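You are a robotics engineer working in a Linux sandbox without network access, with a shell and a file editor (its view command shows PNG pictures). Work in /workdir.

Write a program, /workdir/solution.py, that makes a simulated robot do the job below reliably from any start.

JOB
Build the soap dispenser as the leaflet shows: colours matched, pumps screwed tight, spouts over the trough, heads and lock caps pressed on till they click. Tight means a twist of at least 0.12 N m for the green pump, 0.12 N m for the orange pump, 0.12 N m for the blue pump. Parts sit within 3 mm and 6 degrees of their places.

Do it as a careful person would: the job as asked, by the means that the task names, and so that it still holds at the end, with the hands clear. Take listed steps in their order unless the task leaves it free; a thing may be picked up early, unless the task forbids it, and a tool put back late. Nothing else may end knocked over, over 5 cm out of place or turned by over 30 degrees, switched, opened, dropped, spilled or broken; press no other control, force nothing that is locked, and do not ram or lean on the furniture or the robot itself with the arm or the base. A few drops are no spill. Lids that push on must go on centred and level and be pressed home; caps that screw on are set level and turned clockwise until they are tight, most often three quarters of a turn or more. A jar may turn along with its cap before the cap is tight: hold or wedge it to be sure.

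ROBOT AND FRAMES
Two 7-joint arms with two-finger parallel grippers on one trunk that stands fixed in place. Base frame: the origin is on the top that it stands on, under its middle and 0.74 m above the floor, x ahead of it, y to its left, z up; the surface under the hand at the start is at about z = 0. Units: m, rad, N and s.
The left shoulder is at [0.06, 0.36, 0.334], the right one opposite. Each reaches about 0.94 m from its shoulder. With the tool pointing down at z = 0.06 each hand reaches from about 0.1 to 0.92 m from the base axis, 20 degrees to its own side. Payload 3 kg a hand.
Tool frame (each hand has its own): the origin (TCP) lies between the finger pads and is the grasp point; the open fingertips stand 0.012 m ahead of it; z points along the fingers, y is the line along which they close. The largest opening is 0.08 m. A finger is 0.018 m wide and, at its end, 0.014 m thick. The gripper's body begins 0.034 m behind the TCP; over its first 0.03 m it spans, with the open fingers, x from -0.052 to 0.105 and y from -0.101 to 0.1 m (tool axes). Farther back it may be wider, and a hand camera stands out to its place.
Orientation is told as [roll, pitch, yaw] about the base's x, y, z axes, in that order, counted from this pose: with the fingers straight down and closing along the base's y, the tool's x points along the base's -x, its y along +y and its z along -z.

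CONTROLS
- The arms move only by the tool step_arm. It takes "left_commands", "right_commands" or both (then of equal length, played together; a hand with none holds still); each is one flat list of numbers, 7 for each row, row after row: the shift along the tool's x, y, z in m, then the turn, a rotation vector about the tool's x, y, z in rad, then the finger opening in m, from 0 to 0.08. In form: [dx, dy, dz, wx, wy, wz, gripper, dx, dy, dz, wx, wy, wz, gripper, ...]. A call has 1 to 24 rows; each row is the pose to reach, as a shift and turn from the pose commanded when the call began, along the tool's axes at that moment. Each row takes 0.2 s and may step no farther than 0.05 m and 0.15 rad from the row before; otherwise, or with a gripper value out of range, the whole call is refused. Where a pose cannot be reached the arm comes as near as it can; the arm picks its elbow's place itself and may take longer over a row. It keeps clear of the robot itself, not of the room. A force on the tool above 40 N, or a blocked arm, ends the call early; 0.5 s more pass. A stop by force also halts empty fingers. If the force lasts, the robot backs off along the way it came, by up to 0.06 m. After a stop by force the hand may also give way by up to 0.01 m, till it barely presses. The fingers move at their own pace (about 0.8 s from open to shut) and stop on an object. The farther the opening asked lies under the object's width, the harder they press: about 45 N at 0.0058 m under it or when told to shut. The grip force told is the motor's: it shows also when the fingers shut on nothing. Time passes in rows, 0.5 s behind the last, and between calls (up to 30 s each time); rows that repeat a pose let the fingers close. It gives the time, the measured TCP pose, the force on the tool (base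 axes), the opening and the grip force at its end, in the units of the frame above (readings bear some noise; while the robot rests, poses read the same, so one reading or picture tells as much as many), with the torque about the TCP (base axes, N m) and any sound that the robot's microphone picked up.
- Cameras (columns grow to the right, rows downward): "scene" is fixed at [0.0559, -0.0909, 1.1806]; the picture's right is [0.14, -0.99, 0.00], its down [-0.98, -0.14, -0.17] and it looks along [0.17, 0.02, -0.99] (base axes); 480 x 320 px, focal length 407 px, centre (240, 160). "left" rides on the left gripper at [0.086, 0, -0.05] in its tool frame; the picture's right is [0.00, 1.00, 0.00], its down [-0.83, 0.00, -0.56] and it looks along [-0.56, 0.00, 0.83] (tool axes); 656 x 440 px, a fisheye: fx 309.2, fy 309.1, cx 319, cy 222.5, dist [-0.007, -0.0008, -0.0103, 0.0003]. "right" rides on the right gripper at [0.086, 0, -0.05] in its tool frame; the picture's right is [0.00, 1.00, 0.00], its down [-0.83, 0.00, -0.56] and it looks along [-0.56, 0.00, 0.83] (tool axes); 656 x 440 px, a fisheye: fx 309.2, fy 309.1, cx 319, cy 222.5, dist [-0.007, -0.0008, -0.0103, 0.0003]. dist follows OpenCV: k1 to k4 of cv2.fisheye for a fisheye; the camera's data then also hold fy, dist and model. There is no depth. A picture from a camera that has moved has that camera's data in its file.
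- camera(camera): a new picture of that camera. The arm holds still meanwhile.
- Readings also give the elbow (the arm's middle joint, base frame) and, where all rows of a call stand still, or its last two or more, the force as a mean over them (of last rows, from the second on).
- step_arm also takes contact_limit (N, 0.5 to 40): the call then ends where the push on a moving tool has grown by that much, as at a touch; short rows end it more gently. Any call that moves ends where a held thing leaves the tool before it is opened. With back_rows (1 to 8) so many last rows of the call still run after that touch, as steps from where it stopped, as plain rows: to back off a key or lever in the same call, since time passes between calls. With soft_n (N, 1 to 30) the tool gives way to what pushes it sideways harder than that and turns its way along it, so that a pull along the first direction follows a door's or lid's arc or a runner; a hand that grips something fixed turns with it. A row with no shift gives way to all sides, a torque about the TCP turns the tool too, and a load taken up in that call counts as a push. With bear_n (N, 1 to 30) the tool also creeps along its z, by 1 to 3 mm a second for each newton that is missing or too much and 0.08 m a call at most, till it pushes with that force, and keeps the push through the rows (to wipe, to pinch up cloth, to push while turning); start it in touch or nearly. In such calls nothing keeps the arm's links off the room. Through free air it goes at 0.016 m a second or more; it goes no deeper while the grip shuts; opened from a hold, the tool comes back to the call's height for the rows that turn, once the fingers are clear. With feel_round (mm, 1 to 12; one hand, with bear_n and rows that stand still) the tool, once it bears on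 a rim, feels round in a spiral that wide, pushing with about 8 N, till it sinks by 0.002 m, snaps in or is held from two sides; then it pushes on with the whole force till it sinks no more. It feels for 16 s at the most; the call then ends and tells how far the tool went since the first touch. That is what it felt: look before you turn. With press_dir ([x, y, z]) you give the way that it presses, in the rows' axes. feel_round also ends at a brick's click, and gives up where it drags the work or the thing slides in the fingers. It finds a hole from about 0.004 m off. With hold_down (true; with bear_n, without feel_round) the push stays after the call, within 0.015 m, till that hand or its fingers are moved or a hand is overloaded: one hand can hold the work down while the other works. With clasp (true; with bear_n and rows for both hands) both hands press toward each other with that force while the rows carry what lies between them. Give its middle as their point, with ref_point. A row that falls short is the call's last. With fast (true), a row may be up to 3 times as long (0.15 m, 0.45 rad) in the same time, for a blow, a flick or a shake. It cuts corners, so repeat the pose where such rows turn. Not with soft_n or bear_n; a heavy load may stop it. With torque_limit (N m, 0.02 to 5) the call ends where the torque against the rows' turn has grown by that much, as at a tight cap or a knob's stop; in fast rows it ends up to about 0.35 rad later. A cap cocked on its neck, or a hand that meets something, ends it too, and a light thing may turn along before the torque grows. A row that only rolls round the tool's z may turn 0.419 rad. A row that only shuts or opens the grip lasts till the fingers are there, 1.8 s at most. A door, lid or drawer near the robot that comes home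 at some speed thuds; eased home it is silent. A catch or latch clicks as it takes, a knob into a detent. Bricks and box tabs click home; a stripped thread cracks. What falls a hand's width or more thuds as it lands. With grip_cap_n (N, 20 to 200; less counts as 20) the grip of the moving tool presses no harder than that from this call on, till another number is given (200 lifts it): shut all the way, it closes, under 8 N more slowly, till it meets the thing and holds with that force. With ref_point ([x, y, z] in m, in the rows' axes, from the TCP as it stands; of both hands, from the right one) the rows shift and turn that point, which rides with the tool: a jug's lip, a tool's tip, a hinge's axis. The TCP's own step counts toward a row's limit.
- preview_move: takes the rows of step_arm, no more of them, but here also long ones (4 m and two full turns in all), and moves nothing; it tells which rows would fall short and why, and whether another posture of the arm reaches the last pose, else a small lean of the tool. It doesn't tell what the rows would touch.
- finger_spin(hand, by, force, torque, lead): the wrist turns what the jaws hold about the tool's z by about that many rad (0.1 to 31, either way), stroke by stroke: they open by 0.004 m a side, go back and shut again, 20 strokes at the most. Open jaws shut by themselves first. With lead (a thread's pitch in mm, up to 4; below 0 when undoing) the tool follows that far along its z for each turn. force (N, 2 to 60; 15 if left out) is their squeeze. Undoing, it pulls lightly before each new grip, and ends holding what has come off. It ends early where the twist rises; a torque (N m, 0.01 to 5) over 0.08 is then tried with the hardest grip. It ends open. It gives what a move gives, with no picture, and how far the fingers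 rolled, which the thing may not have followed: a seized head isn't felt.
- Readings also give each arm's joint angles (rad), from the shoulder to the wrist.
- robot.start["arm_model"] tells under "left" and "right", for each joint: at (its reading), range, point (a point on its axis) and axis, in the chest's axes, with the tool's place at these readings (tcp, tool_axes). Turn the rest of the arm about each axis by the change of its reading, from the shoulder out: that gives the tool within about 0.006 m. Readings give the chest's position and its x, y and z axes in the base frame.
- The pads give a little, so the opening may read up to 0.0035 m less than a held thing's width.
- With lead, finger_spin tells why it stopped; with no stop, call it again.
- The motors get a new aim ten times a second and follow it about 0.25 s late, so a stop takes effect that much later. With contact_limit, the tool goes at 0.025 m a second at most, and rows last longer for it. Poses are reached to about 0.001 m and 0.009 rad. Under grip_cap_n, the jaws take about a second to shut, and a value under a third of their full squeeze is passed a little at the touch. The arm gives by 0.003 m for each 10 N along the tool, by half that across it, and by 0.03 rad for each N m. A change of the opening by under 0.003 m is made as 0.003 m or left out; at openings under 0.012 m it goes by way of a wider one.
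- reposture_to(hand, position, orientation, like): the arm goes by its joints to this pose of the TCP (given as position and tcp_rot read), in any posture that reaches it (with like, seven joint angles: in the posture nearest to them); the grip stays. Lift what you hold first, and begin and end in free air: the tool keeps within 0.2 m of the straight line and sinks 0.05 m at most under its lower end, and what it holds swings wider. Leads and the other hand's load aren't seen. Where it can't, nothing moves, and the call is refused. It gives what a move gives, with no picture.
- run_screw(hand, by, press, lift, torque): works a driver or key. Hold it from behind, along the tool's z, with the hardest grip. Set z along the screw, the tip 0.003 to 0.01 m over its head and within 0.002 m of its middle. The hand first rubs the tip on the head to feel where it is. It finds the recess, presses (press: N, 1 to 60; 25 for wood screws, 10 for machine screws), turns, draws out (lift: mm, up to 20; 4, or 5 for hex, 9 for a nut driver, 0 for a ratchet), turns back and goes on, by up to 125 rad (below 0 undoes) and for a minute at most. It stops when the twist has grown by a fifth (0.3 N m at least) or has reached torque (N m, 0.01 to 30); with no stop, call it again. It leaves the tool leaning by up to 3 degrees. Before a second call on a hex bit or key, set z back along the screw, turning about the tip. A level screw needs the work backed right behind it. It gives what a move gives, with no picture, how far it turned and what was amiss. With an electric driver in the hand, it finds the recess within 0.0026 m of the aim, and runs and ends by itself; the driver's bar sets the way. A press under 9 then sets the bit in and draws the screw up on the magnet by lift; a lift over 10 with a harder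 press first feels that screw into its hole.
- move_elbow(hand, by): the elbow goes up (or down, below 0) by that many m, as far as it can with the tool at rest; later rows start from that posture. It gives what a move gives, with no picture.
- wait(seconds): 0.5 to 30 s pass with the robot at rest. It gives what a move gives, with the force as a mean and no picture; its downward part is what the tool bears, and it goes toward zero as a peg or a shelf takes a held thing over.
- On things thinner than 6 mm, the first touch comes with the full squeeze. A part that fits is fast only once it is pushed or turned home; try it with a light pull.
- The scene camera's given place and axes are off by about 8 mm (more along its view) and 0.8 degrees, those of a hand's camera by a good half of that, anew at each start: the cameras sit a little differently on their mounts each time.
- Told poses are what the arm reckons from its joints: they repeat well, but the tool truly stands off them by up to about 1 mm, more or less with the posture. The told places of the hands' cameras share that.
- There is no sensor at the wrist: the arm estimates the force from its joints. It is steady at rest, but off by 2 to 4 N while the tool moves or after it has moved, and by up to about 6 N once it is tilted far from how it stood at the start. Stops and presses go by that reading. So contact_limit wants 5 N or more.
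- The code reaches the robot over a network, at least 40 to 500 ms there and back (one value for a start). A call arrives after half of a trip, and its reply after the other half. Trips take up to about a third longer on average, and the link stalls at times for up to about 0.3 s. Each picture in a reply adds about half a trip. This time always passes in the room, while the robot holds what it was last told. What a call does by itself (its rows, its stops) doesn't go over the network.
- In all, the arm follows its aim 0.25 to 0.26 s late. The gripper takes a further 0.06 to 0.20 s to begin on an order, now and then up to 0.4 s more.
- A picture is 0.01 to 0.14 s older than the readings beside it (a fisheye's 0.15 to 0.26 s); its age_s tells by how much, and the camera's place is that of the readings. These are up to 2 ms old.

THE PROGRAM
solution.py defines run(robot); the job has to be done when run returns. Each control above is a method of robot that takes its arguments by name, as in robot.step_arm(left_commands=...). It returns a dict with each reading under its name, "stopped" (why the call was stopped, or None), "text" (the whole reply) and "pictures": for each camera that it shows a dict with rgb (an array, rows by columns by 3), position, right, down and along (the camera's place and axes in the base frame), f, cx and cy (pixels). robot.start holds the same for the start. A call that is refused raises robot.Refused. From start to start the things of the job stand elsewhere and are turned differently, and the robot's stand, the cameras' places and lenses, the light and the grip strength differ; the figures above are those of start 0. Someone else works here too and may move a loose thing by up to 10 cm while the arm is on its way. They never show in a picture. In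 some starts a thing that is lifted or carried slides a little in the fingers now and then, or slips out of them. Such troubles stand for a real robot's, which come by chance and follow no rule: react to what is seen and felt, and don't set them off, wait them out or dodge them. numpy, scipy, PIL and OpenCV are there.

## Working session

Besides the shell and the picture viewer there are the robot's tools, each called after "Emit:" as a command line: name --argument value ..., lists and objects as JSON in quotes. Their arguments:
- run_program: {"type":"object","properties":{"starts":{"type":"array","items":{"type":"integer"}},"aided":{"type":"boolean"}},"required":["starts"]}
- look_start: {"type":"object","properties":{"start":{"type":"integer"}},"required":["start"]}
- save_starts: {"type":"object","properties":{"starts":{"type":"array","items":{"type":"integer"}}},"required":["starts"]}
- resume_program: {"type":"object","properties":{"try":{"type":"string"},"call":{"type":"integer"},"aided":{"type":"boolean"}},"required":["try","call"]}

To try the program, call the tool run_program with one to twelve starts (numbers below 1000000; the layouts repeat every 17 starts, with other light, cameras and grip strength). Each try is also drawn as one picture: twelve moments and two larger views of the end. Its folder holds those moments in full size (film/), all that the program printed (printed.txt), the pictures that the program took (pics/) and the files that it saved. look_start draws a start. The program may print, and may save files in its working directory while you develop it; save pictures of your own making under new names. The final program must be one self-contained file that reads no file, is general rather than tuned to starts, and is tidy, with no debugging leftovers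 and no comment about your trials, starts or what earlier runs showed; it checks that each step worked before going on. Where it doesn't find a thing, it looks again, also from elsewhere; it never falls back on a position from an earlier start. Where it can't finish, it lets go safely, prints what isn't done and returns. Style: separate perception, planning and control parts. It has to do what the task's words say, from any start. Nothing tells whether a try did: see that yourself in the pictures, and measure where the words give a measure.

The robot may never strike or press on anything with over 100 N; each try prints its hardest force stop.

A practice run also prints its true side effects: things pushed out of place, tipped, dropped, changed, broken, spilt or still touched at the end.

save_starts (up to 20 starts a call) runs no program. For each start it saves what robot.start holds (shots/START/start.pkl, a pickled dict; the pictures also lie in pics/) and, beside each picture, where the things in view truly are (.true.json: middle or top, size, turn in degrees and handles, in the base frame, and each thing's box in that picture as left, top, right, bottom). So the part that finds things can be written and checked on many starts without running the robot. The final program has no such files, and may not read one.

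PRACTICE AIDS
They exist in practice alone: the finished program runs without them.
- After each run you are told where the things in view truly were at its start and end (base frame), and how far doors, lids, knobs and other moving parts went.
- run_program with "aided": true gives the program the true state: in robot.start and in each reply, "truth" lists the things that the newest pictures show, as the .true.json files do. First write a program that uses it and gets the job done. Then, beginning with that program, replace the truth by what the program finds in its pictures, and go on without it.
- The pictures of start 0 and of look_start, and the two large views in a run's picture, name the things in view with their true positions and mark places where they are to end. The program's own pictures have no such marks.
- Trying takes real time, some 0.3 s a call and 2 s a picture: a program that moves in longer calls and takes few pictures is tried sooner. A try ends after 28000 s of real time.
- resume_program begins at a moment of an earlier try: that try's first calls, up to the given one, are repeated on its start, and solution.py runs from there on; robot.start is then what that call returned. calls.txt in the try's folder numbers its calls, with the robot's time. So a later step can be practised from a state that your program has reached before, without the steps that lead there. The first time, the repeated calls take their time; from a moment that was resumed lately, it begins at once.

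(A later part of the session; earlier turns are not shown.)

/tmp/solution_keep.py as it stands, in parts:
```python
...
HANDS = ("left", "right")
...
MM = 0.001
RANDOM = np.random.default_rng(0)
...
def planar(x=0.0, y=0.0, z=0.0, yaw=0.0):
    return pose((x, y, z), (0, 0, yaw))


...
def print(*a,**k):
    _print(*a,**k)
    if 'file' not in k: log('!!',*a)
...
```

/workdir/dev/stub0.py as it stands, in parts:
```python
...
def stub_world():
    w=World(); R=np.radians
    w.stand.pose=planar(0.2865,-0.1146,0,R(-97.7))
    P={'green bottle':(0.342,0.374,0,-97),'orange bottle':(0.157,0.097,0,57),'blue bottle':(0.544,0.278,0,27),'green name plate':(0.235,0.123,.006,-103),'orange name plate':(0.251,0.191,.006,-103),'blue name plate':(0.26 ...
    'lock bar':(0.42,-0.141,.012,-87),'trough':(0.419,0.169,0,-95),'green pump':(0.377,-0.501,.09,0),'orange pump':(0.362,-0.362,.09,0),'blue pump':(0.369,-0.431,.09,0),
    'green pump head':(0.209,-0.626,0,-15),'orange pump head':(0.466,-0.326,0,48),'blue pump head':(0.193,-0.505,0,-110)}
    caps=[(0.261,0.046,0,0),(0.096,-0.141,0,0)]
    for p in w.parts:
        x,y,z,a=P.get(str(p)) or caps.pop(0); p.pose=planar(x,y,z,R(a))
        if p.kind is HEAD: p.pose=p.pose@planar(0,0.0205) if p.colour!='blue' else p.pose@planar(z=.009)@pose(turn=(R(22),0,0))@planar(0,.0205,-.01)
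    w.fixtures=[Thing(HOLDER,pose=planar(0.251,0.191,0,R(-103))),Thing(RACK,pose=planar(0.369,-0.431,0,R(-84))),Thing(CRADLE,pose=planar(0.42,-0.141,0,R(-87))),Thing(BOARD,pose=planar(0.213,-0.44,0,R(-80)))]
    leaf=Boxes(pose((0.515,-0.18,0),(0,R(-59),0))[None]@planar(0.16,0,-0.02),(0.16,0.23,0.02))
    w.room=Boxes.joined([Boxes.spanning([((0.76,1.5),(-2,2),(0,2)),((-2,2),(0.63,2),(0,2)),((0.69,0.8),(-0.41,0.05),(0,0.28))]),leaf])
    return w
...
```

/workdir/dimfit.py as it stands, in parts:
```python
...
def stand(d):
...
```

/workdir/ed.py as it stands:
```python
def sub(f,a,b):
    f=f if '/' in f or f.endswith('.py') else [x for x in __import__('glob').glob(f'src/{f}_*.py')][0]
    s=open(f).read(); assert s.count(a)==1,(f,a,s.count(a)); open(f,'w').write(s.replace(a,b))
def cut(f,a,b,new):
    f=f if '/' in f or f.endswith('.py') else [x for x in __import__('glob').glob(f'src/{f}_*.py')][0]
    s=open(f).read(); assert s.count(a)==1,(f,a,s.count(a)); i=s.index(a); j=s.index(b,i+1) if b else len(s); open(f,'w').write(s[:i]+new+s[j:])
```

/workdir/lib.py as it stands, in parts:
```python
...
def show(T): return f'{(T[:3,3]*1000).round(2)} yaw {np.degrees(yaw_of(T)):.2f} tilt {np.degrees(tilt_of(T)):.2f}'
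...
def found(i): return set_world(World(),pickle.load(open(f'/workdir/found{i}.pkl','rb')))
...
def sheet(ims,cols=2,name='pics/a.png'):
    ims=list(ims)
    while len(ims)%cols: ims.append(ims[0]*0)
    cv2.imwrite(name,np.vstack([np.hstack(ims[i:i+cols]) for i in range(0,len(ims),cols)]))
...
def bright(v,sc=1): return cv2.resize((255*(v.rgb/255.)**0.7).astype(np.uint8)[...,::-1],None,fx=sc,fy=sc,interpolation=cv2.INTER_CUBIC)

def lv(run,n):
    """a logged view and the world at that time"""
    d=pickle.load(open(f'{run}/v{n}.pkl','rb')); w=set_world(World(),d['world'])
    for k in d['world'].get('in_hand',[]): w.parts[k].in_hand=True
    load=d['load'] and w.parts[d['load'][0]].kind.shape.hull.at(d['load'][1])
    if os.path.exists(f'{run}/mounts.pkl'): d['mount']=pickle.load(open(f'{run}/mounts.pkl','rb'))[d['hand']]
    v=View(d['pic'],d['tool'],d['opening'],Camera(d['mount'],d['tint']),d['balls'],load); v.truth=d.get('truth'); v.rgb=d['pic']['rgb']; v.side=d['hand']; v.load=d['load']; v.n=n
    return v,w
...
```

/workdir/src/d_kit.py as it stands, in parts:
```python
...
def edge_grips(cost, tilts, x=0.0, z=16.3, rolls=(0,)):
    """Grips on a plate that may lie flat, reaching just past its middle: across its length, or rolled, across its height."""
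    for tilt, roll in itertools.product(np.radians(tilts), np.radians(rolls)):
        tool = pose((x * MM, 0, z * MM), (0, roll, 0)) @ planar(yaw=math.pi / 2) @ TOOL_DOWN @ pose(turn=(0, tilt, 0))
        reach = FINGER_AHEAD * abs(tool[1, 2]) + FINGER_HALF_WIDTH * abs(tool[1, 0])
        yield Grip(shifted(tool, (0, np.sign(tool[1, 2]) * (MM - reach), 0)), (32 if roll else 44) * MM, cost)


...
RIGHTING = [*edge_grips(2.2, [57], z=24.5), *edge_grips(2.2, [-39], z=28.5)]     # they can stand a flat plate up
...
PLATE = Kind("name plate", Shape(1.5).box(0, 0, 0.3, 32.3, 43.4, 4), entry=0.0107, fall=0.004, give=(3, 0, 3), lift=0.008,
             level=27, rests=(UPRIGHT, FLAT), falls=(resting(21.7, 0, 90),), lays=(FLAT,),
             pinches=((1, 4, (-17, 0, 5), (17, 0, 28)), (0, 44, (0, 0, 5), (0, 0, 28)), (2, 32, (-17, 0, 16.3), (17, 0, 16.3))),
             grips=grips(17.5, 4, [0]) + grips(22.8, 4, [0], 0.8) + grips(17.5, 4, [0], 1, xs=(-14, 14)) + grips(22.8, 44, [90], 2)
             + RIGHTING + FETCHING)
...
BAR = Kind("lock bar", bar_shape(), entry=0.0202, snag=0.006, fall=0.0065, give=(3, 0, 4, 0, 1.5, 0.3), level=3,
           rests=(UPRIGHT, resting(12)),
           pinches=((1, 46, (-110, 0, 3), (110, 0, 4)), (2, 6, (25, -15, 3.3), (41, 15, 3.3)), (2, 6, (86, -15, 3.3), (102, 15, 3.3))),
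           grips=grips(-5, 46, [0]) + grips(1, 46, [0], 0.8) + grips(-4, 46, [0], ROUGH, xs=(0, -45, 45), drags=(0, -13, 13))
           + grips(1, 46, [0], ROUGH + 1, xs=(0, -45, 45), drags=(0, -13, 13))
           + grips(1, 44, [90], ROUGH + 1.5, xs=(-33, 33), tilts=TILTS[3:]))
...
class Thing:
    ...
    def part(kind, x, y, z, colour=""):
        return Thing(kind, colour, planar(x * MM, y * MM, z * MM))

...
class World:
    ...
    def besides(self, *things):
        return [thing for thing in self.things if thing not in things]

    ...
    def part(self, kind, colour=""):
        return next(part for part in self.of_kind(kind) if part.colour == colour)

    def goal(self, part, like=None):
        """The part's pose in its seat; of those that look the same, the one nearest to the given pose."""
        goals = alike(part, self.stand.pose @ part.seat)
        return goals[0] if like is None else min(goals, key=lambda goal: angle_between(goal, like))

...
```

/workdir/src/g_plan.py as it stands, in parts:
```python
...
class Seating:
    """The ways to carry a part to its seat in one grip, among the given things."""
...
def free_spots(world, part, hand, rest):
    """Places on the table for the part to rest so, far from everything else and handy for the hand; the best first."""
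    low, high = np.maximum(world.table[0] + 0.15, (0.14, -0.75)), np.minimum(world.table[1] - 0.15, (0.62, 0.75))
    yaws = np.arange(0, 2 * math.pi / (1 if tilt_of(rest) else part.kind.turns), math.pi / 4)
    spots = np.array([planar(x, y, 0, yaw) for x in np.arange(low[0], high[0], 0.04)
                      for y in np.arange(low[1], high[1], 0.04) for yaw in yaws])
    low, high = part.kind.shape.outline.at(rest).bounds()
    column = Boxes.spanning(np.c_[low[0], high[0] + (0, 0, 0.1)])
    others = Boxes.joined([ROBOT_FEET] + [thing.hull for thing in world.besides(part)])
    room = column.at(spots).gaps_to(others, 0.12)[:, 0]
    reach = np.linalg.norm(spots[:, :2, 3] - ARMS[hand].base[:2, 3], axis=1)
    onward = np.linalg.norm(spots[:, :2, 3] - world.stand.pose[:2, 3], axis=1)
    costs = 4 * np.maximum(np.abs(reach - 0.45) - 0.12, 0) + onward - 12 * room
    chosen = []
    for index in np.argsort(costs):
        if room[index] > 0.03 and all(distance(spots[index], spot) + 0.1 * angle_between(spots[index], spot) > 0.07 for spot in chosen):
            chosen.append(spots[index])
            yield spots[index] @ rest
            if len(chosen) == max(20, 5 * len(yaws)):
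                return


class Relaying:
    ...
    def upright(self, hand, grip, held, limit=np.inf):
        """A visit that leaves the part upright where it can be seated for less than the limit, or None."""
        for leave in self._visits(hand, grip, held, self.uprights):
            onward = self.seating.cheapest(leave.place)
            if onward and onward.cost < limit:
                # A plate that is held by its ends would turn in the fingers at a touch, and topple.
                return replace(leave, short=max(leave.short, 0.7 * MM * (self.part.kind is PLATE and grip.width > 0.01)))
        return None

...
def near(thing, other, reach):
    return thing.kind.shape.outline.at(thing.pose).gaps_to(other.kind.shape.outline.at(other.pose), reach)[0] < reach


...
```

```bash
cd /workdir && sed -n 1,254p src/f_find.py | sed -n 120,254p; sed -n 268,480p src/f_find.py
```

```text
    def shows(self, thing, place):
        """The share of the thing's tint along its middle line, were it at the place."""
        low, high = thing.kind.shape.outline.bounds()
        points = apply(place, np.linspace((0.8 * low[0, 0], 0, 0), (0.8 * high[0, 0], 0, 0), 12))
        layer = self.layer(place[2, 3] + thing.kind.level * MM)[thing.tint]
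        return ndimage.map_coordinates(layer, ((points[:, :2] - self.cells[0, 0]) / self.CELL).T, order=1).mean()

    def nearest(self, place, count=4):
        """The views that show a place best."""
        point = apply(place, [(0, 0, 0.01)])
        views = [view for view in self.views if view.within(view.project(point))[0] and not view.hidden(point, self.known)[0]]
        return sorted(views, key=lambda view: distance(view.pose, place))[:count] or self.views[:1]

    def fit(self, thing, place, shift=3):
        return fit_resting(thing, place, self.nearest(place), shift, self.known, self.seated if thing.kind is STAND else ())

    def find(self, thing):
        """The likeliest fit of the thing anywhere in the survey, or None."""
        matches = [match for rest in thing.rests for match in self.matches(thing, rest, 5)]
        belief, best = 0.0, None
        for score, place in sorted(matches, key=lambda match: -match[0]):
            for twin in thing.kind.twins if 0.5 * math.sqrt(score) > belief else ():
                found = self.fit(thing, upright(place) @ planar(yaw=twin) @ inverse(upright(place)) @ place)
                if math.sqrt(score) * found.weight ** 2 > belief:
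                    belief, best = math.sqrt(score) * found.weight ** 2, found
        return best

    def tumbled(self, thing):
        """The pose, turned any way, with the most of the thing's tint in it and the least beside it. Bred from random poses."""
        layers = [self.layer(height) for height in np.arange(0, CLUTTER + 0.03, self.LAYER)]
        volume = np.dstack([(layer[thing.tint] - layer["table"]) / (1 + layer["known"]) for layer in layers])
        origin, voxel = np.r_[self.cells[0, 0], 0], np.array([self.CELL, self.CELL, self.LAYER])
        middle = thing.kind.shape.outline.poses[0]
        edges = apply(inverse(middle), RANDOM.permutation(thing.kind.shape.points)[:70])
        outward = np.sign(edges) * (np.abs(edges) > thing.kind.shape.outline.halves - 3 * MM)
        body = np.vstack([edges - 1.5 * MM * outward, edges + 6 * MM * outward])
        weights = np.r_[np.ones(len(edges)), -0.6 * outward.any(1)] / len(edges)
        odds = np.maximum(volume, 0.001).ravel().astype(float) ** 4
        centres = origin + voxel * np.transpose(np.unravel_index(RANDOM.choice(len(odds), 12000, p=odds / odds.sum()), volume.shape))
        turns = (Rotation.from_rotvec(RANDOM.uniform(-math.pi, math.pi, (12000, 1)) * (0, 0, 1))
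                 * Rotation.from_rotvec(RANDOM.normal(size=(12000, 3)) * RANDOM.uniform(0, 1, (12000, 1)) * (1.6, 0.6, 0)))
        for step in MM * np.array([8, 6, 5, 4, 3, 2, 1.5, 1, 0.7, 0]):
            points = centres[:, None] + body @ turns.as_matrix().swapaxes(1, 2)
            fill = ndimage.map_coordinates(volume, ((points - origin) / voxel).T, order=1, mode="nearest").T @ weights
            lowest = points[:, :len(edges), 2].min(1)
            parents = np.repeat(np.argsort(np.maximum(-50 * lowest, np.minimum(5 * lowest, 0.1)) - fill)[:150], 30)
            steps = step * RANDOM.normal(size=(len(parents), 6)) * RANDOM.uniform(0, 1, (len(parents), 1))
            centres = centres[parents] + steps[:, :3]
            turns = turns[parents] * Rotation.from_rotvec(steps[:, 3:] / levers(thing))
        return pose(centres[0], turns[0].as_rotvec()) @ inverse(middle)


def upright(place):
    return planar(*place[:3, 3], yaw_of(place))


def spins(thing, place):
    """Whether the thing looks the same however it is turned on the spot."""
    return thing.kind.turns == ROUND and abs(place[2, 2]) > 0.9


def levers(thing):
    """How far the thing reaches out from each of its three axes."""
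    halves = thing.kind.shape.outline.halves[0]
    return np.maximum(np.roll(halves, 1), np.roll(halves, 2))


def turned_over(thing, place, turn):
    """The pose turned about the thing's middle."""
    middle = thing.kind.shape.outline.poses[0]
    return place @ middle @ pose(turn=turn) @ inverse(middle)


def lettering(place, views, scenery):
    """How much whiter a plate at the place is where its lettering belongs than where it would be upside down."""
    total = 0.0
    for view in views:
        face = math.copysign(2 * MM, apply(inverse(place), view.pose[:3, 3])[1])
        rows = [apply(place, np.linspace((-0.016, face, z), (0.016, face, z), 24)) for z in (0.0107, 0.0217)]
        tints = [view.raw_tint.at(view.project(row)) - view.camera.table_tint - TINTS["grey"] for row in rows]
        shown = ~view.hidden(rows[0], scenery) & ~view.hidden(rows[1], scenery)
        total += np.sum((np.linalg.norm(tints[0], axis=1) - np.linalg.norm(tints[1], axis=1))[shown])
    return total


def socket_shade(place, views, scenery):
    """How bright the underside of a cap or a head at the place is in its middle, against the ring round it. Near views count more."""
    ring = MM * np.array([(math.cos(angle), math.sin(angle), 0) for angle in np.linspace(0, 6, 16)])
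    shades, weights = [0.8], [1.0]
    for view in views:
        eye, inner, outer = apply(inverse(place), view.pose[:3, 3]), apply(place, 1.5 * ring), apply(place, 5 * ring)
        if unit(eye)[2] < -0.5 and view.within(view.project(outer)).all() and not view.hidden(outer, scenery).any():
            middle, around = (np.median(view.image.at(view.project(points)).sum(1)) for points in (inner, outer))
            shades.append(middle / around)
            weights.append(1 / (eye @ eye))
    return np.average(shades, weights=weights)


def right_way_up(thing, place, views, scenery):
    """The pose itself, or for a part that may have fallen its twin the other way up, if the views speak for that."""
    twin = turned_over(thing, place, (0, math.pi, 0))
    if thing.kind is PLATE and tilt_of(place) > 0.2:
        return twin if lettering(place, views, scenery) < 0 else place
    if thing.handled and thing.kind in (CAP, HEAD) and abs(place[2, 2]) > 0.8:
        upward, capsized = (place, twin) if place[2, 2] > 0 else (twin, place)
        shade = socket_shade(capsized, views, scenery)
        return capsized if shade < 0.72 else upward if shade > 0.9 else place
    if thing.handled and thing.kind in (TROUGH, CAP, HEAD):
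        this, other = (fit_resting(thing, guess, views, 2, scenery) for guess in (place, twin))
        if other.evidence > 1.15 * max(this.evidence, 10):
            return other.pose
    return place


def fit_resting(thing, place, views, shift, scenery, riders=()):
    """Fit of a thing that may be off by that many millimetres. Its height and tilt are known, unless it lies askew."""
    turns = np.degrees(shift * MM / levers(thing)) + 0.2
    if thing.askew:
        return fit(thing, place, views, spread(shift, shift, shift, *turns), scenery, place @ thing.kind.shape.outline.poses[0])
    yaw = 0 if spins(thing, place) else turns.min()
    found = fit(thing, place, views, spread(shift, shift, 0.5, 0, 0, yaw), scenery, upright(place), riders)
    return replace(found, pose=raised(found.pose, place[2, 3] - found.pose[2, 3]))


def survey_of(world, views):
    """A survey of the table without the robot and the leaflet."""
    survey = Survey(views, world.table[0] + 0.025, world.table[1] - 0.025)
    survey.erase(ROBOT_FEET, ["grey", "glare"])
    survey.seated = world.seated
    if world.leaflet.pose is not None:
        survey.erase(world.leaflet.hull.grown(np.array([15, 8, 3]) * MM), CLASSES[1:])
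        survey.known.append(world.leaflet)
    return survey

def find_fallen(world, survey, part):
    """Where a part lies that has fallen: anywhere in one of its usual ways, or askew near the place where it fell."""
    def merit(fitted):
        sunken = apply(fitted.pose, part.kind.shape.points)[:, 2].min() < -3 * MM
        return fitted.evidence * (0.7 if sunken or part.kind is BOTTLE and fitted.pose[2, 2] < -0.3 else 1)

    part.handled = True
    at_rest, axes = replace(part, askew=False), np.eye(3)[{HEAD: [1], PLATE: [0, 1]}.get(part.kind, [0])]
    tumbled = survey.window(part.pose[:3, 3], 0.12 + levers(part).max()).tumbled(part)
    plain = survey.find(at_rest)
    guesses = [turned_over(part, tumbled, quarters * math.pi / 2 * axis) for quarters in (1, 2, 3) for axis in axes]
    guesses += [tumbled, part.pose, world.goal(part)] + ([plain.pose] if plain else [])
    found = max((survey.fit(part, guess, shift) for guess in guesses for shift in (2, 5)), key=merit)
    for shift in (4, 3, 2, 1):
        found = max(found, survey.fit(part, found.pose, shift), key=merit)
    if part.kind in (BAR, PLATE) and found.pose[2, 2] < -0.3:
        found.pose = turned_over(part, found.pose, (math.pi, 0, 0))
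    rest = settled(part, found.pose, 4.5 * MM)
    if rest is not found.pose:
        found, part.askew = replace(found, pose=survey.fit(at_rest, rest, 1).pose), False
    if plain and merit(plain) > merit(found) * (0.85 if part.askew else 1):
        found, part.askew = plain, False
    return found


def stays(world, survey, thing):
    """The fit of a thing at its last known place, or for a plate in a slot of the holder; None if it has no such place."""
    if thing.kind is PLATE and world.holder.pose is not None and not thing.handled:
        slot = max((world.holder.pose @ slot for slot in HOLDER_SLOTS), key=lambda slot: survey.shows(thing, slot))
        if survey.shows(thing, slot) > 0.3:
            return Fit(slot, 1.0, 0)
    if thing.pose is None:
        return None
    riders = world.seated if thing is world.stand else []
    return fit_resting(thing, thing.pose, survey.nearest(thing.pose), 3, world.besides(thing, *riders), riders)


def find_again(world, survey, thing):
    """Where a thing is now: at its last known place, unless the views leave doubt and another place fits much better."""
    if thing.askew:
        return find_fallen(world, survey, thing)
    if thing.kind is HOLDER and thing.pose is None:
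        def plates_in(strip):
            return sum(survey.shows(plate, strip @ slot) for plate in world.of_kind(PLATE) for slot in HOLDER_SLOTS)

        strips = [place for _, place in survey.matches(thing, np.eye(4))]
        return survey.fit(thing, max(strips, key=plates_in)) if strips else None
    here = stays(world, survey, thing)
    if here and here.support > thing.kind.sure + 0.1:
        return here
    elsewhere = survey.find(thing)
    return elsewhere if elsewhere and (not here or elsewhere.support > here.support + 0.08) else here


def sits(world, part, place):
    """Whether a part at the place is in its seat, if not yet pressed or screwed home."""
    goal = raised(world.goal(part, place), part.kind.proud / 2)
    corners = part.kind.shape.outline.corners()[0]
    off = apply(place, corners) - apply(goal, corners)
    return math.hypot(*off.mean(0)[:2]) < 3 * MM and np.abs(off[:, 2]).max() < part.kind.proud / 2 + 2.8 * MM


def carrier_of(world, part):
    """The fixture on which a part rests, if any."""
    if world.stand.pose is not None and sits(world, part, part.pose):
        return world.stand
    carrier = {PLATE: world.holder, PUMP: world.rack, HEAD: world.board, BAR: world.cradle}.get(part.kind)
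    if carrier and carrier.pose is not None and part.pose[2, 3] > 4 * MM:
        return carrier if carrier.kind.shape.outline.at(carrier.pose).gaps_to_points(part.pose[None, :3, 3]).min() < 5 * MM else None
    return None


def locate(world, views):
    """Finds all that is not seated: first what has stayed in place, then the rest, big things first.

    Returns the things about which the views leave doubt.
    """
    if world.leaflet.pose is not None:
        world.leaflet.pose = fit_leaflet(world, world.leaflet.pose, views)
    survey, doubtful = survey_of(world, views), []

    def accept(thing, found):
        world.move(thing, right_way_up(thing, found.pose, survey.nearest(found.pose), survey.known))
        survey.know([thing] + survey.seated * (thing is world.stand))

    things = [thing for kind in (STAND, BAR, BOTTLE, PUMP, TROUGH, RACK, HOLDER, BOARD, PLATE, HEAD, CAP)
              for thing in world.of_kind(kind) if not thing.seated and not thing.in_hand]
    for thing in things:
        found = None if thing.pose is None or thing.askew else stays(world, survey, thing)
        if found and found.support > thing.kind.sure + 0.1:
            accept(thing, found)
    for thing in sorted((thing for thing in things if thing not in survey.known), key=lambda thing: thing.askew):
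        found = find_again(world, survey, thing)
        if found is None or found.support < thing.kind.sure:
            doubtful.append(thing)
        if found:
            accept(thing, found)
    bar = world.part(BAR)
    if bar.loose and not bar.askew and bar.pose[2, 3] > 6 * MM:
        world.cradle.pose = planar(*bar.pose[:2, 3], 0, yaw_of(bar.pose))
    for part in world.parts:
        if part.loose:
            part.on = None if part in doubtful else carrier_of(world, part)
            if part.seated:
                part.pose, part.askew = world.goal(part, part.pose), False
    return doubtful


def relocate_stand(world, views):
    """Finds the stand near its last known place. Tells whether the views leave no doubt."""
    survey = survey_of(world, views).window(world.stand.pose[:3, 3], 0.28)
    survey.know(world.besides(world.stand, world.leaflet, *world.seated))
    found = find_again(world, survey, world.stand)
    if found.support > STAND.sure + 0.1:
        world.move(world.stand, found.pose)
    return found.support > STAND.sure + 0.1


# ======================================================================================
# Perception: close looks while at work
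# ======================================================================================

def believable(thing, found):
    """Whether a fit shows the thing where it was expected. Chance gives less support to a fit with many points."""
    return found.support > min(LIKELY, thing.kind.sure - 0.05) - 0.08 * (found.count > 1000)


def confirm(world, thing, views, shift, or_hide=False):
    """Corrects the pose of a thing that may be off by some millimetres. Tells whether the views show it there."""
    riders = world.seated if thing is world.stand else []
    found = fit_resting(thing, thing.pose, views, shift, world.besides(thing, *riders), riders)
    there = believable(thing, found) and distance(found.pose, thing.pose) < 10 * MM
    if there:
        world.move(thing, found.pose)
    return there or or_hide and found.count < 60


def sighted(world, thing, views):
    """Like confirm, for a thing that was last seen from afar."""
    return confirm(world, thing, views, 3) and confirm(world, thing, views, 1)


def fit_head(head, views, scenery):
    """A head rests level, nods on its spout or leans where it fell. Gives its pose and whether it is tilted."""
    def fitted(rest, askew):
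        place = planar(*head.pose[:2, 3], 0, yaw_of(head.pose)) @ rest
        for some, shift in ((views[:1], 3), (views[:1], 1), (views, 1)):
            found = fit_resting(replace(head, askew=askew), place, some, shift, scenery)
            place = found.pose
        return found

    level = max((fitted(rest, False) for rest in HEAD.rests if rest is not NODDING), key=lambda found: found.support)
    tilted = [fitted(NODDING, True)] + ([fit_resting(head, head.pose, views, 1, scenery)] if head.askew else [])
    tilted = max(tilted, key=lambda found: found.support)
    margin = 0 if head.askew and head.handled else 0.1
    return (tilted.pose, True) if tilted.support > level.support + margin else (level.pose, False)


def fit_slotted(world, plate, views):
    """A plate stands in its slot of the holder or leans against one side of it. Gives its pose and whether it leans."""
    slot = min((world.holder.pose @ slot for slot in HOLDER_SLOTS), key=lambda slot: distance(slot, plate.pose))
    fits = [fit(plate, slot @ pose(turn=(lean, 0, 0)), views, spread(1.5, 0.7, 0.5, 2, 0.3, 1.5), world.besides(plate))
            for lean in (0, 0.25, -0.25)]
    place = max(fits, key=lambda found: found.support).pose
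    return (place, True) if tilt_of(place) > 0.12 else (plate.pose, plate.askew)


def examine(world, part, views):
    """Settles how a part lies that is about to be taken. Tells whether it is still there in the last of the views."""
    scenery = world.besides(part)
    before, now = (fit_resting(part, part.pose, [view], 1, scenery).support for view in views[-2:])
    if now < max(LIKELY / 2, 0.42 * before):
        return False
    if part.kind is HEAD and tilt_of(part.pose) < 0.6:
        part.pose, part.askew = fit_head(part, views, scenery)
    if part.on is world.holder:
        part.pose, part.askew = fit_slotted(world, part, views)
    if part.kind is not CAP:    # from close by, its top mirrors the dark hand
        part.pose = right_way_up(part, part.pose, views, scenery)
    return confirm(world, part, views, 1)


def fit_in_hand(world, part, held, view):
    """The part's pose in the tool's frame: about where it was, unless the view clearly shows that it has slid."""
    pivot = upright(view.tool @ planar(yaw=math.pi / 2)) @ planar(yaw=math.pi / 2)
    place, give, blur = view.tool @ held, spread(*part.kind.give), spread(0.5, 0.4, 0.4, 0.4, 0.6, 0.6)
    steady, slid = (fit(part, place, [view], play, world.things, pivot) for play in (blur, np.maximum(blur, give)))
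    scan = EdgeScan(part, steady.pose, view, world.things, 2)
    moves = np.sum(scan.pull * (apply(slid.pose @ inverse(steady.pose), scan.points) - scan.points), 1)
    found = slid if slid.support > steady.support + 0.11 and np.sum(np.abs(moves) > 3) > 2 else steady
    move = inverse(pivot) @ found.pose @ inverse(place) @ pivot
    move = pose(*np.split(np.r_[move[:3, 3], turn_of(move)] * (give > 0), 2))
    return replace(found, pose=inverse(view.tool) @ pivot @ move @ inverse(pivot) @ place)


def beside_stand(world, view, part):
    """The view, corrected so that it shows the stand just where it is thought to be."""
    stand, riders, view = world.stand, [rider for rider in world.seated if rider is not part], copy.copy(view)
    found = fit(stand, stand.pose, [view], spread(1.5, 1.5, 1, 0.3, 0.3, 0.6), world.besides(stand, *riders), riders=riders)
    view.tool = stand.pose @ inverse(found.pose) @ view.tool
    return view


def fit_in_seat(world, part, views):
    """The pose of a part that is in its seat or caught a little over it, or None if the views do not show it there."""
    views, proud, options = [beside_stand(world, view, part) for view in views], part.kind.proud / MM, []
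    for rise in [proud / 2] if proud or part.kind is BOTTLE else [0, 2.5, 5]:
        tilts = np.degrees((0.8 + rise / 2) * MM / levers(part))
        play = spread(0.7, 0.7, 2.5 if proud else 0.5, *tilts[:2], 0.3)
        found = fit(part, raised(part.pose, rise * MM), views, play, world.besides(part))
        options.append((found.support - 0.01 * rise, found))
    found = max(options, key=lambda option: option[0])[1]
    return found.pose if believable(part, found) else None
```

```bash
cd /workdir && grep -n "hand v1[0-9][0-9].*tilt[01]/0" runs/040_start82/log.txt | head -8 | cut -c1-100; cat > t124.py <<'EOF'
from lib import *
run='runs/'+sys.argv[1]; ims=[]
for n in sys.argv[2:]:
    v,w=lv(run,int(n)); ims.append(cv2.resize(bright(v),None,fx=0.8,fy=0.8)); cv2.putText(ims[-1],f'{n} {show(v.tool)}',(3,14),0,0.45,(0,255,255))
    print(n,[(t['centre'],t['yaw'],t['tilt']) for t in v.truth or [] if t['name']=='blue name plate'])
sheet(ims,3)
EOF
python t124.py 040_start82 95 97 98 117 119 120
```

```text
184:   hand v124 before T[0.0, -0.1, 0.1] yaw-0.1 tilt0/0 after T[0.0, -0.7, -0.0] yaw-0.1 tilt0/0 d
187:   hand v125 before T[0.1, -0.7, -0.6] yaw-0.1 tilt0/0 after T[0.1, -0.9, -0.7] yaw-0.1 tilt0/0 
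226:   hand v152 before T[-0.3, 0.1, 0.1] yaw-0.3 tilt1/0 after T[-0.3, -0.4, 0.0] yaw-0.3 tilt1/0 d
229:   hand v153 before T[0.2, -0.0, -0.7] yaw-0.3 tilt1/0 after T[0.2, -0.3, -0.9] yaw-0.3 tilt1/0 
268:   hand v180 before T[0.0, -0.5, 0.2] yaw-0.2 tilt0/0 after T[0.0, -1.1, -0.0] yaw-0.2 tilt0/0 d
271:   hand v181 before T[0.3, -0.4, -0.1] yaw-0.2 tilt0/0 after T[0.3, -0.6, -0.3] yaw-0.2 tilt0/0 
95 [([0.368, 0.639, 0.002], 45.0, 90)]
97 [([0.341, 0.668, 0.024], 135.0, 0)]
98 [([0.329, 0.657, 0.002], 135.0, 90)]
117 [([0.329, 0.657, 0.002], 135.0, 90)]
119 [([0.369, 0.638, 0.138], 45.0, 90)]
120 [([0.37, 0.637, 0.01], 45.0, 90)]
```

View /workdir/pics/a.png

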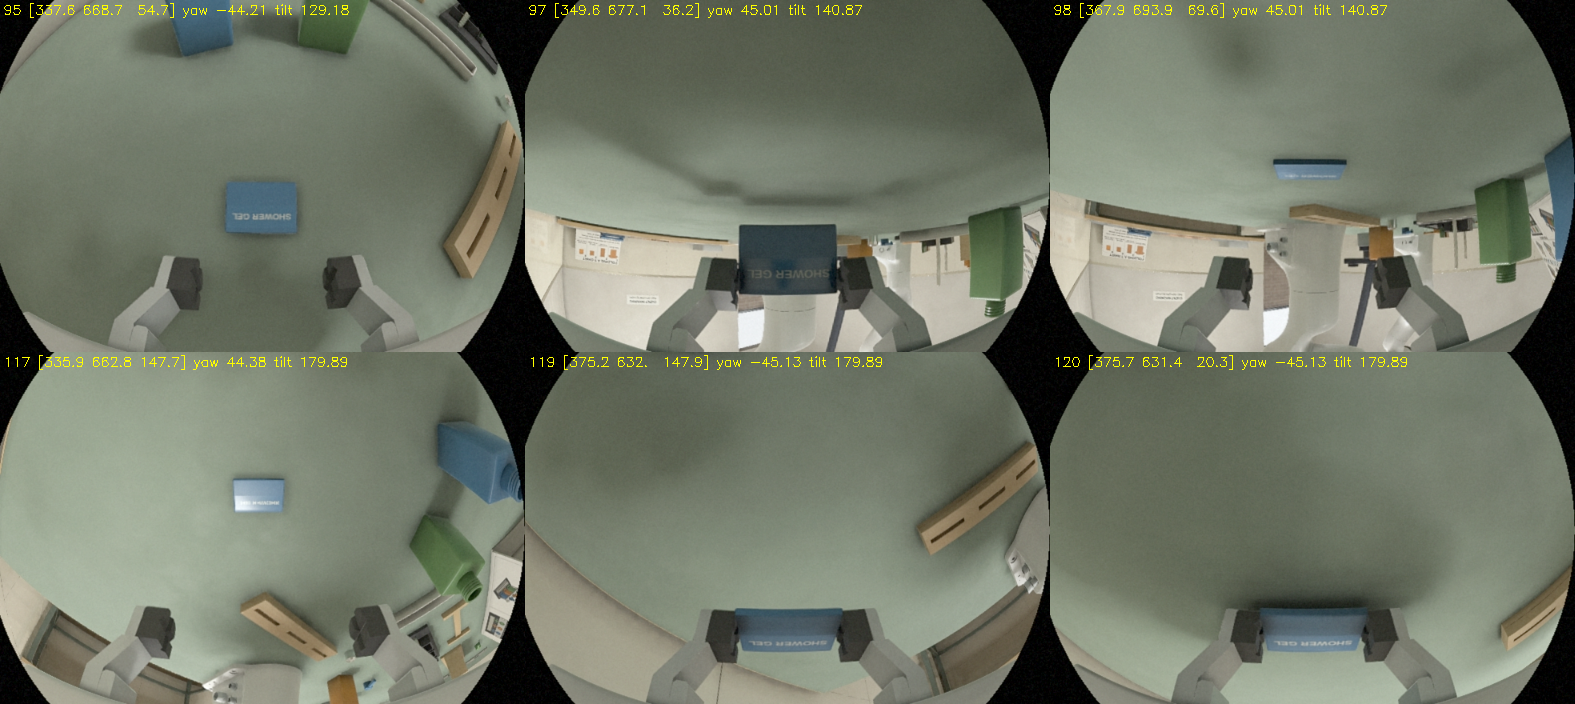

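```bash
cd /workdir && cat > t125.py <<'EOF'
from lib import *
G=RIGHTING+[g for t in (47,-30) for g in edge_grips(2.2,[t],z=26)]*0
for i in map(int,sys.argv[1:]):
    w=found(i); out=[]
    bar=w.part(BAR)
    if near(bar,w.stand,0.12): bar.pose=planar(0.5,-0.6)
    for p in w.parts[:3]:
        S=Seating(w,p,w.besides(p))
        out.append(' '.join(f'{h[0]}{k}:{v.cost:.1f}' for h in HANDS for k,g in enumerate(G) for v in [S.leave(h,g)] if v) or 'NONE')
        p.pose=w.goal(p); p.on=w.stand
    print(i,show(w.stand.pose)[:40],' | '.join(out),flush=True)
EOF
(python t125.py 0 1 2 3 4 5 6 7 8 > o1.txt 2>&1 &) ; python t125.py 9 10 11 12 13 14 15 16 > o2.txt 2>&1; sleep 5; cat o1.txt o2.txt
```

```text
0 [ 286.56 -114.69    1.42] yaw -97.75 til r1:2.1 | r1:2.3 | l0:1.0 r1:4.4
1 [260.95 299.9    0.84] yaw -90.06 tilt 0 NONE | NONE | NONE
2 [318.08 -76.66   1.93] yaw -95.72 tilt 0 NONE | r1:1.7 | l0:0.9 r0:3.1 r1:1.7
3 [ 280.61 -279.6     2.85] yaw -93.15 til NONE | NONE | NONE
4 [ 332.91 -119.43    0.94] yaw 86.90 tilt l0:0.7 l1:0.4 r0:0.6 r1:0.5 | l1:0.3 r1:0.3 | l1:0.5 r1:0.5
5 [203.68 -87.92   0.7 ] yaw -61.04 tilt 0 NONE | r0:2.7 r1:4.3 | NONE
6 [324.52 301.88   0.94] yaw -95.97 tilt 0 NONE | NONE | NONE
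7 [286.3  -59.48   1.7 ] yaw -82.92 tilt 0 NONE | r1:2.4 | l0:1.2 r0:3.3
8 [ 284.3  -264.64    1.02] yaw -96.16 til l0:1.0 r1:2.6 | NONE | NONE
9 [326.64 225.22   1.19] yaw -92.90 tilt 0 NONE | NONE | l1:1.8
10 [ 318.27 -130.23    2.11] yaw -92.88 til NONE | r1:1.5 | l0:1.2 r1:2.4
11 [335.27 -43.41   1.55] yaw -90.23 tilt 0 l1:2.5 | l0:0.9 r0:1.2 r1:1.9 | l0:0.8 r0:3.9 r1:1.8
12 [ 279.69 -239.91   -1.  ] yaw -85.10 til l0:1.3 r0:2.2 | NONE | NONE
13 [294.25 166.82   1.17] yaw -87.83 tilt 0 NONE | l1:2.1 r0:0.9 | l0:2.4 l1:2.0 r0:0.8
14 [308.75 141.14   1.33] yaw -92.99 tilt 0 NONE | l1:2.1 | l0:2.1 r0:1.0
15 [ 305.46 -178.71    0.27] yaw -101.43 ti l0:0.9 r0:3.1 r1:1.6 | l0:0.6 r0:3.1 r1:3.5 | NONE
16 [329.57 249.17   1.06] yaw -94.73 tilt 0 NONE | NONE | l1:3.2 r0:1.2
```

```bash
cd /workdir && for r in 038_start69 038_start71; do echo $r; grep -v "fit v\|miss" runs/$r/log.txt | grep -A14 "name plate.*grip#4[56].*RELAY" | cut -c1-170 | head -48; done
```

```text
038_start69
== t=909.4 cpu=504 take orange name plate right grip#46 2.2+0.8+0.5 RELAY [300.0 -260.0 0.0|0.0 0.0 90.0]
       orange name plate True T[-0.2, 0.0, 0.8] yaw-0.6 tilt90/90
       orange name plate True T[0.1, 0.0, 0.8] yaw-0.6 tilt90/90
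     t=949.0 z=14.7 F=[-0.7  1.5  0.9] Tz=-0.05 w=0.0536  stopped in row 7 (right hand): the force on the tool changed by as much as was asked; the commanded pose now lie
   took True w=0.0427
   hand v104 before T[0.2, 0.0, 0.2] yaw0.1 tilt0/0 after T[0.2, -0.0, -0.4] yaw0.1 tilt0/0 d=[-0.0 0.1 0.5|0.0 0.0 -0.0]
   hand v105 before T[-0.0, -0.4, -0.2] yaw0.1 tilt0/0 after T[-0.0, -0.5, -0.3] yaw0.1 tilt0/0 d=[-0.0 0.0 0.2|0.0 0.0 -0.0]
     t=974.9 z=28.1 F=[ 0.1  2.8 -0.1] Tz=0.10 w=0.0427  stopped in row 6 (right hand): the force on the tool changed by as much as was asked; the commanded pose now lies
!! orange name plate: the orange name plate did not stay as it was put
== t=981.5 recover False
   fallen orange name plate [267.6 -258.2 1.6|68.8 69.7 69.5] 0.54/667 askew=True T[-2.0, 0.4, 0.4] yaw-0.5 tilt90/90
locate 5 18 doubt [] moved []
   recovered t=1065.0 cpu=529
== t=1065.0 cpu=544 take orange name plate left grip#-1 4.5+0.1+0.2 RELAY [500.0 660.0 2.0|0.0 127.3 127.3]
       orange name plate True T[2.4, 0.3, -2.8] yaw-0.1 tilt90/90
038_start71
== t=527.0 cpu=199 take blue name plate right grip#45 2.2+0.5+0.8 RELAY [180.0 170.0 0.0|-0.0 -0.0 -135.0]
       blue name plate True T[-0.5, -0.7, 0.0] yaw-0.9 tilt12/0
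       blue name plate True T[-0.7, -0.7, 0.0] yaw-1.1 tilt12/0
   took True w=0.0428
   hand v80 before T[0.6, -0.1, -2.9] yaw-0.1 tilt9/0 after T[0.6, 1.4, 0.1] yaw-0.1 tilt9/0 d=[-0.0 -1.4 -3.0|0.0 0.0 0.0]
   hand v81 before T[0.3, 1.5, 0.6] yaw-0.2 tilt9/0 after T[0.3, 1.4, 0.7] yaw-0.2 tilt9/0 d=[-0.0 0.1 -0.1|-0.0 0.0 -0.0]
     t=598.3 z=27.3 F=[ 1.3 -1.6 -2.7] Tz=-0.04 w=0.0428  stopped in row 6 (right hand): the force on the tool changed by as much as was asked; the commanded pose now lie
!! blue name plate: the blue name plate did not stay as it was put
== t=604.4 recover False
   fallen blue name plate [160.8 189.6 3.2|-43.4 104.9 -97.0] 0.92/770 askew=True T[0.4, 0.0, 0.2] yaw-0.3 tilt90/94
locate 4 18 doubt [] moved []
   recovered t=676.9 cpu=216
== t=676.9 cpu=247 take blue name plate right grip#63 4.5+0.3+0.9 RELAY [540.0 -710.0 2.0|84.9 35.2 35.2]
       blue name plate True T[-0.4, 3.5, -0.4] yaw0.0 tilt90/83
       blue name plate True T[-0.6, 3.3, -0.1] yaw-0.4 tilt90/81
--
== t=879.2 cpu=330 take blue name plate right grip#45 2.2+1.1+0.7 RELAY [180.0 170.0 0.0|-0.0 -0.0 -135.0]
       blue name plate True T[-0.5, 0.0, 0.3] yaw-0.4 tilt90/90
       blue name plate True T[-0.6, 0.0, 0.1] yaw-0.1 tilt90/90
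   took True w=0.0428
!! blue name plate: the right arm finds no free path
== t=945.2 recover False
   seek True [282.0 -279.6 0.0|-0.0 -0.0 -93.5] T[-0.6, -0.1, 0.5] yaw0.5 tilt0/0
   recovered t=974.4 cpu=354
   hand v130 before T[0.4, -0.7, 1.2] yaw-0.2 tilt0/0 after T[0.4, -1.8, 1.3] yaw-0.2 tilt0/0 d=[0.0 1.1 -0.1|-0.0 -0.0 -0.0]
   hand v131 before T[0.4, -1.2, 1.5] yaw-0.2 tilt0/0 after T[0.4, -1.3, 1.4] yaw-0.2 tilt0/0 d=[0.0 0.1 0.0|0.0 -0.0 -0.0]
     t=1022.1 z=23.9 F=[ 1.2 -1.2 -1.8] Tz=0.12 w=0.0428  stopped in row 6 (right hand): the force on the tool changed by as much as was asked; the commanded pose now lie
       blue name plate True T[0.1, -1.3, 0.0] yaw0.3 tilt0/0
== t=1028.4 cpu=405 take blue name plate left grip#2 0.3+1.5+0.6 
       blue name plate True T[-0.1, -2.5, 0.0] yaw-0.8 tilt0/0
       blue name plate True T[-0.3, -2.2, 0.0] yaw-0.7 tilt0/0
```

```bash
cd /workdir && python - <<'EOF'
from ed import *
sub('g','''            if onward and onward.cost < limit:
                # A plate that is held by its ends would turn in the fingers at a touch, and topple.
                return replace(leave, short=max(leave.short, 0.7 * MM * (self.part.kind is PLATE and grip.width > 0.01)))
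''','''            if onward and onward.cost < limit:
                return leave
''')
sub('g','''handy for the hand; the best first."""''','''handy for the hand; the best first.

    Chance decides between spots that are about as good, so that a second attempt differs from the first.
    """''')
sub('g','+ onward - 12 * room','+ onward - 12 * room + RANDOM.uniform(0, 0.15, len(spots))')
EOF
for f in runs/03[3-9]_*/log.txt runs/040_*/log.txt; do grep -v "fit v" $f | grep -B4 -A5 "has slipped" | awk -v f=$f 'BEGIN{RS="--\n"} !/INJECT/{match($0,/z=[0-9.]+/); z=substr($0,RSTART,RLENGTH); match($0,/the [a-z ]+ has slipped/); a=substr($0,RSTART+4,RLENGTH-16); b=""; if(match($0,/fallen [^\n]*/)) b=substr($0,RSTART,95); print substr(f,6,11),a,z,b}'; done; grep -n "name plate" runs/040_start84/log.txt | grep "fallen\|INJECT\|!!" | cut -c1-170; grep -n "^locate" runs/040_start84/log.txt | head -8 | cut -c1-150
```

```text
033_start47 green name plate z=73.7 fallen green name plate [179.5 701.3 2.0|84.9 -35.2 -35.2] 0.83/723 askew=False T[0.6, -0.0, 0.
033_start47 blue name plate z=183.6 fallen blue name plate [382.7 131.6 2.0|89.9 -3.7 -3.7] 0.81/566 askew=False T[-0.3, -0.0, 0.7]
037_start51 lock bar z=247.7 fallen lock bar [353.7 -172.3 0.0|0.0 0.0 88.1] 0.93/1512 askew=False T[-0.7, -0.3, 0.0] yaw-0.
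037_start58 blue name plate z=193.2 fallen blue name plate [318.1 157.1 15.5|67.1 -70.5 -73.1] 0.72/599 askew=True T[0.2, 0.1, 1.1]
037_start60 green name plate z=98.7 fallen green name plate [399.7 531.5 2.0|31.6 -109.0 -109.0] 0.68/618 askew=False T[0.9, -0.0, 
037_start60 green name plate z=15.2 fallen green name plate [453.4 449.9 2.0|72.6 -63.9 -63.9] 0.77/674 askew=False T[-0.0, -0.0, -
037_start60 green name plate z=15.3 fallen green name plate [489.2 438.3 2.0|34.9 106.4 106.4] 0.64/639 askew=False T[0.2, -0.0, 0.
037_start60 green name plate z=15.2 fallen green name plate [510.4 470.7 2.0|85.2 -34.1 -34.1] 0.67/661 askew=False T[-0.2, -0.0, 0
037_start60 blue name plate z=48.0 fallen blue name plate [440.1 244.2 2.0|65.4 -75.1 -75.1] 0.80/695 askew=False T[0.4, -0.0, 0.2
037_start60 blue name plate z=12.6 fallen blue name plate [586.0 -168.7 2.0|23.9 114.3 114.3] 0.73/667 askew=False T[-0.5, -0.0, 0
037_start60 blue name plate z=148.6 fallen blue name plate [576.7 -122.3 2.0|89.5 -11.4 -11.4] 0.83/636 askew=False T[-0.4, -0.0, 1
037_start60 lock bar z=13.8 fallen lock bar [411.2 219.0 5.9|3.9 -0.7 88.9] 0.84/1608 askew=True T[-0.8, -0.7, 0.2] yaw0.1 
038_start65 blue bottle z=217.0 fallen blue bottle [542.1 553.4 22.7|72.5 64.1 62.2] 0.56/843 askew=True T[-0.2, 0.6, -0.5] yaw
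038_start66 green name plate z=61.3 fallen green name plate [280.2 -106.5 13.8|58.4 47.8 68.1] 0.68/629 askew=True T[0.2, -0.8, -1.
038_start66 blue pump head z=88.9 fallen blue pump head [113.9 -111.5 0.0|0.0 0.0 -41.4] 0.62/792 askew=False T[-0.8, 0.4, 0.0] y
038_start73 lock bar z=223.2 fallen lock bar [373.1 243.2 0.0|0.0 0.0 132.8] 0.88/1677 askew=False T[0.6, -0.4, 0.0] yaw0.2 
038_start73 blue pump head z=140.2 fallen blue pump head [592.0 -462.0 0.0|0.0 0.0 54.1] 0.62/655 askew=False T[1.9, 0.9, 0.0] yaw
039_start75 blue bottle z=108.0 fallen blue bottle [524.7 -647.2 22.7|42.0 -100.6 -100.6] 0.73/894 askew=False T[0.8, 0.3, -0.1
039_start77 green name plate z=190.9 fallen green name plate [214.6 641.2 0.0|0.0 0.0 104.0] 0.50/508 askew=False T[-7.3, 0.4, 6.0] 
040_start81 orange bottle z=89.1 fallen orange bottle [401.1 479.7 22.7|39.8 102.5 102.5] 0.66/794 askew=False T[0.1, 0.3, 0.8] 
040_start81 lock bar z=82.1 fallen lock bar [580.4 -337.3 0.0|0.0 0.0 45.2] 0.91/1578 askew=False T[-0.1, 0.5, 0.0] yaw-0.2
040_start84 lock bar z=168.5 fallen lock bar [245.0 -50.7 12.0|-1.9 1.9 106.6] 0.84/1562 askew=True T[-0.7, -0.9, -0.0] yaw0
040_start84 lock bar z=169.5 fallen lock bar [361.3 257.5 96.0|-0.1 -0.1 -94.8] 0.83/1023 askew=True T[0.6, -0.3, 0.0] yaw-0
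18:!! green name plate: the lock bar has slipped out of the fingers
35:!! green name plate: the lock bar has slipped out of the fingers
144:   INJECT blue name plate [314.0 175.9 134.9|0.2 -0.0 85.3]
145:!! blue name plate: the blue name plate has slipped out of the fingers
149:   fallen blue name plate [373.8 250.2 25.2|90.0 -60.7 -95.0] 0.88/621 askew=True T[0.9, -2.7, 0.2] yaw-0.9 tilt89/91
152:   fallen blue name plate [373.9 250.2 25.2|-53.8 -77.8 40.4] 0.81/614 askew=True T[-0.9, 2.6, 0.2] yaw-0.6 tilt89/92
155:!! blue name plate: no hand can get at it
158:   fallen blue name plate [342.2 254.4 25.2|94.2 48.8 83.0] 0.85/620 askew=True T[-0.7, -2.2, 0.0] yaw0.5 tilt89/93
161:!! blue name plate: no hand can get at it
164:   fallen blue name plate [373.9 250.1 24.8|88.8 -61.4 -94.8] 0.80/656 askew=True T[0.7, -2.5, 0.3] yaw-0.4 tilt89/91
167:!! blue name plate: no hand can get at it
170:   fallen blue name plate [342.1 254.5 26.2|93.5 51.5 81.0] 0.73/720 askew=True T[-1.1, -2.8, 0.3] yaw0.4 tilt89/94
173:!! blue name plate: no hand can get at it
176:   fallen blue name plate [374.0 250.6 24.1|-54.7 -75.7 43.2] 0.68/672 askew=True T[-0.8, 1.8, 0.2] yaw-0.2 tilt89/90
189:   fallen blue name plate [374.0 250.3 24.1|-49.7 -73.6 43.9] 0.62/582 askew=True T[-0.8, 3.3, -0.0] yaw0.8 tilt89/86
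287:   fallen blue name plate [372.9 238.1 13.5|-63.3 -15.4 83.1] 0.42/403 askew=True T[5.8, 7.9, -2.7] yaw9.2 tilt90/59
290:   fallen blue name plate [375.1 246.1 12.4|-68.7 -65.1 67.4] 0.85/426 askew=True T[-0.1, 1.1, 0.1] yaw0.6 tilt90/87
337:   fallen blue name plate [375.1 246.1 12.4|-68.7 -65.1 67.4] 0.00/0 askew=True
340:   fallen blue name plate [324.6 185.2 9.6|-6.4 8.3 -91.1] 0.53/169 askew=True
343:   fallen blue name plate [327.8 185.0 9.4|-1.3 2.7 -91.9] 0.64/170 askew=True
368:   fallen blue name plate [330.4 198.3 12.6|-9.9 -0.8 -89.2] 0.38/125 askew=True
371:   fallen blue name plate [330.4 198.3 12.6|-9.9 -0.8 -89.2] 0.00/0 askew=True
374:   fallen blue name plate [330.4 198.3 12.6|-9.9 -0.8 -89.2] 0.00/0 askew=True
433:   fallen blue name plate [289.6 160.4 -12.3|-6.6 5.3 -3.3] 0.00/0 askew=True
435:   fallen blue name plate [218.7 15.3 -7.5|-19.4 -9.0 21.3] 0.00/0 askew=True
437:   fallen blue name plate [218.3 14.1 -10.7|2.7 -8.0 -75.8] 0.00/0 askew=True
781:   fallen blue name plate [215.6 12.8 -10.4|-12.3 -2.5 -78.0] 0.00/0 askew=True
784:   fallen blue name plate [216.1 12.4 -11.1|-10.9 -5.4 -75.1] 0.00/0 askew=True
787:   fallen blue name plate [215.8 12.2 -9.1|-4.5 16.4 100.6] 0.00/0 askew=True
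936:   fallen blue name plate [221.8 0.7 3.5|3.5 -108.7 -120.7] 0.00/0 askew=True
939:   fallen blue name plate [216.1 12.4 -9.6|-15.5 -2.0 -73.3] 0.00/0 askew=True
942:   fallen blue name plate [199.3 15.6 2.2|50.9 72.1 85.0] 0.00/0 askew=True
1286:!! not done: blue name plate, lock bar, lock cap, lock cap, green pump, orange pump, blue pump, green pump head, orange pump head, blue pump head
4:locate 1 14 doubt [] moved []
6:locate 2 14 doubt [] moved []
22:locate 3 18 doubt [] moved ['bar rest[456.2 238.3 0.0|-0.0 -0.0 -93.3]', 'lock bar[456.2 238.3 12.0|-0.0 -0.0 -93.3]']
39:locate 4 18 doubt ['head board'] moved ['head board[468.5 250.3 0.0|0.0 0.0 88.8]', 'lock bar[245.0 -50.7 12.0|-1.9 1.9 106.6]']
41:locate 5 24 doubt ['head board'] moved []
43:locate 6 26 doubt [] moved []
150:locate 7 22 doubt [] moved ['blue name plate[373.8 250.2 25.2|90.0 -60.7 -95.0]']
153:locate 8 26 doubt [] moved []
```

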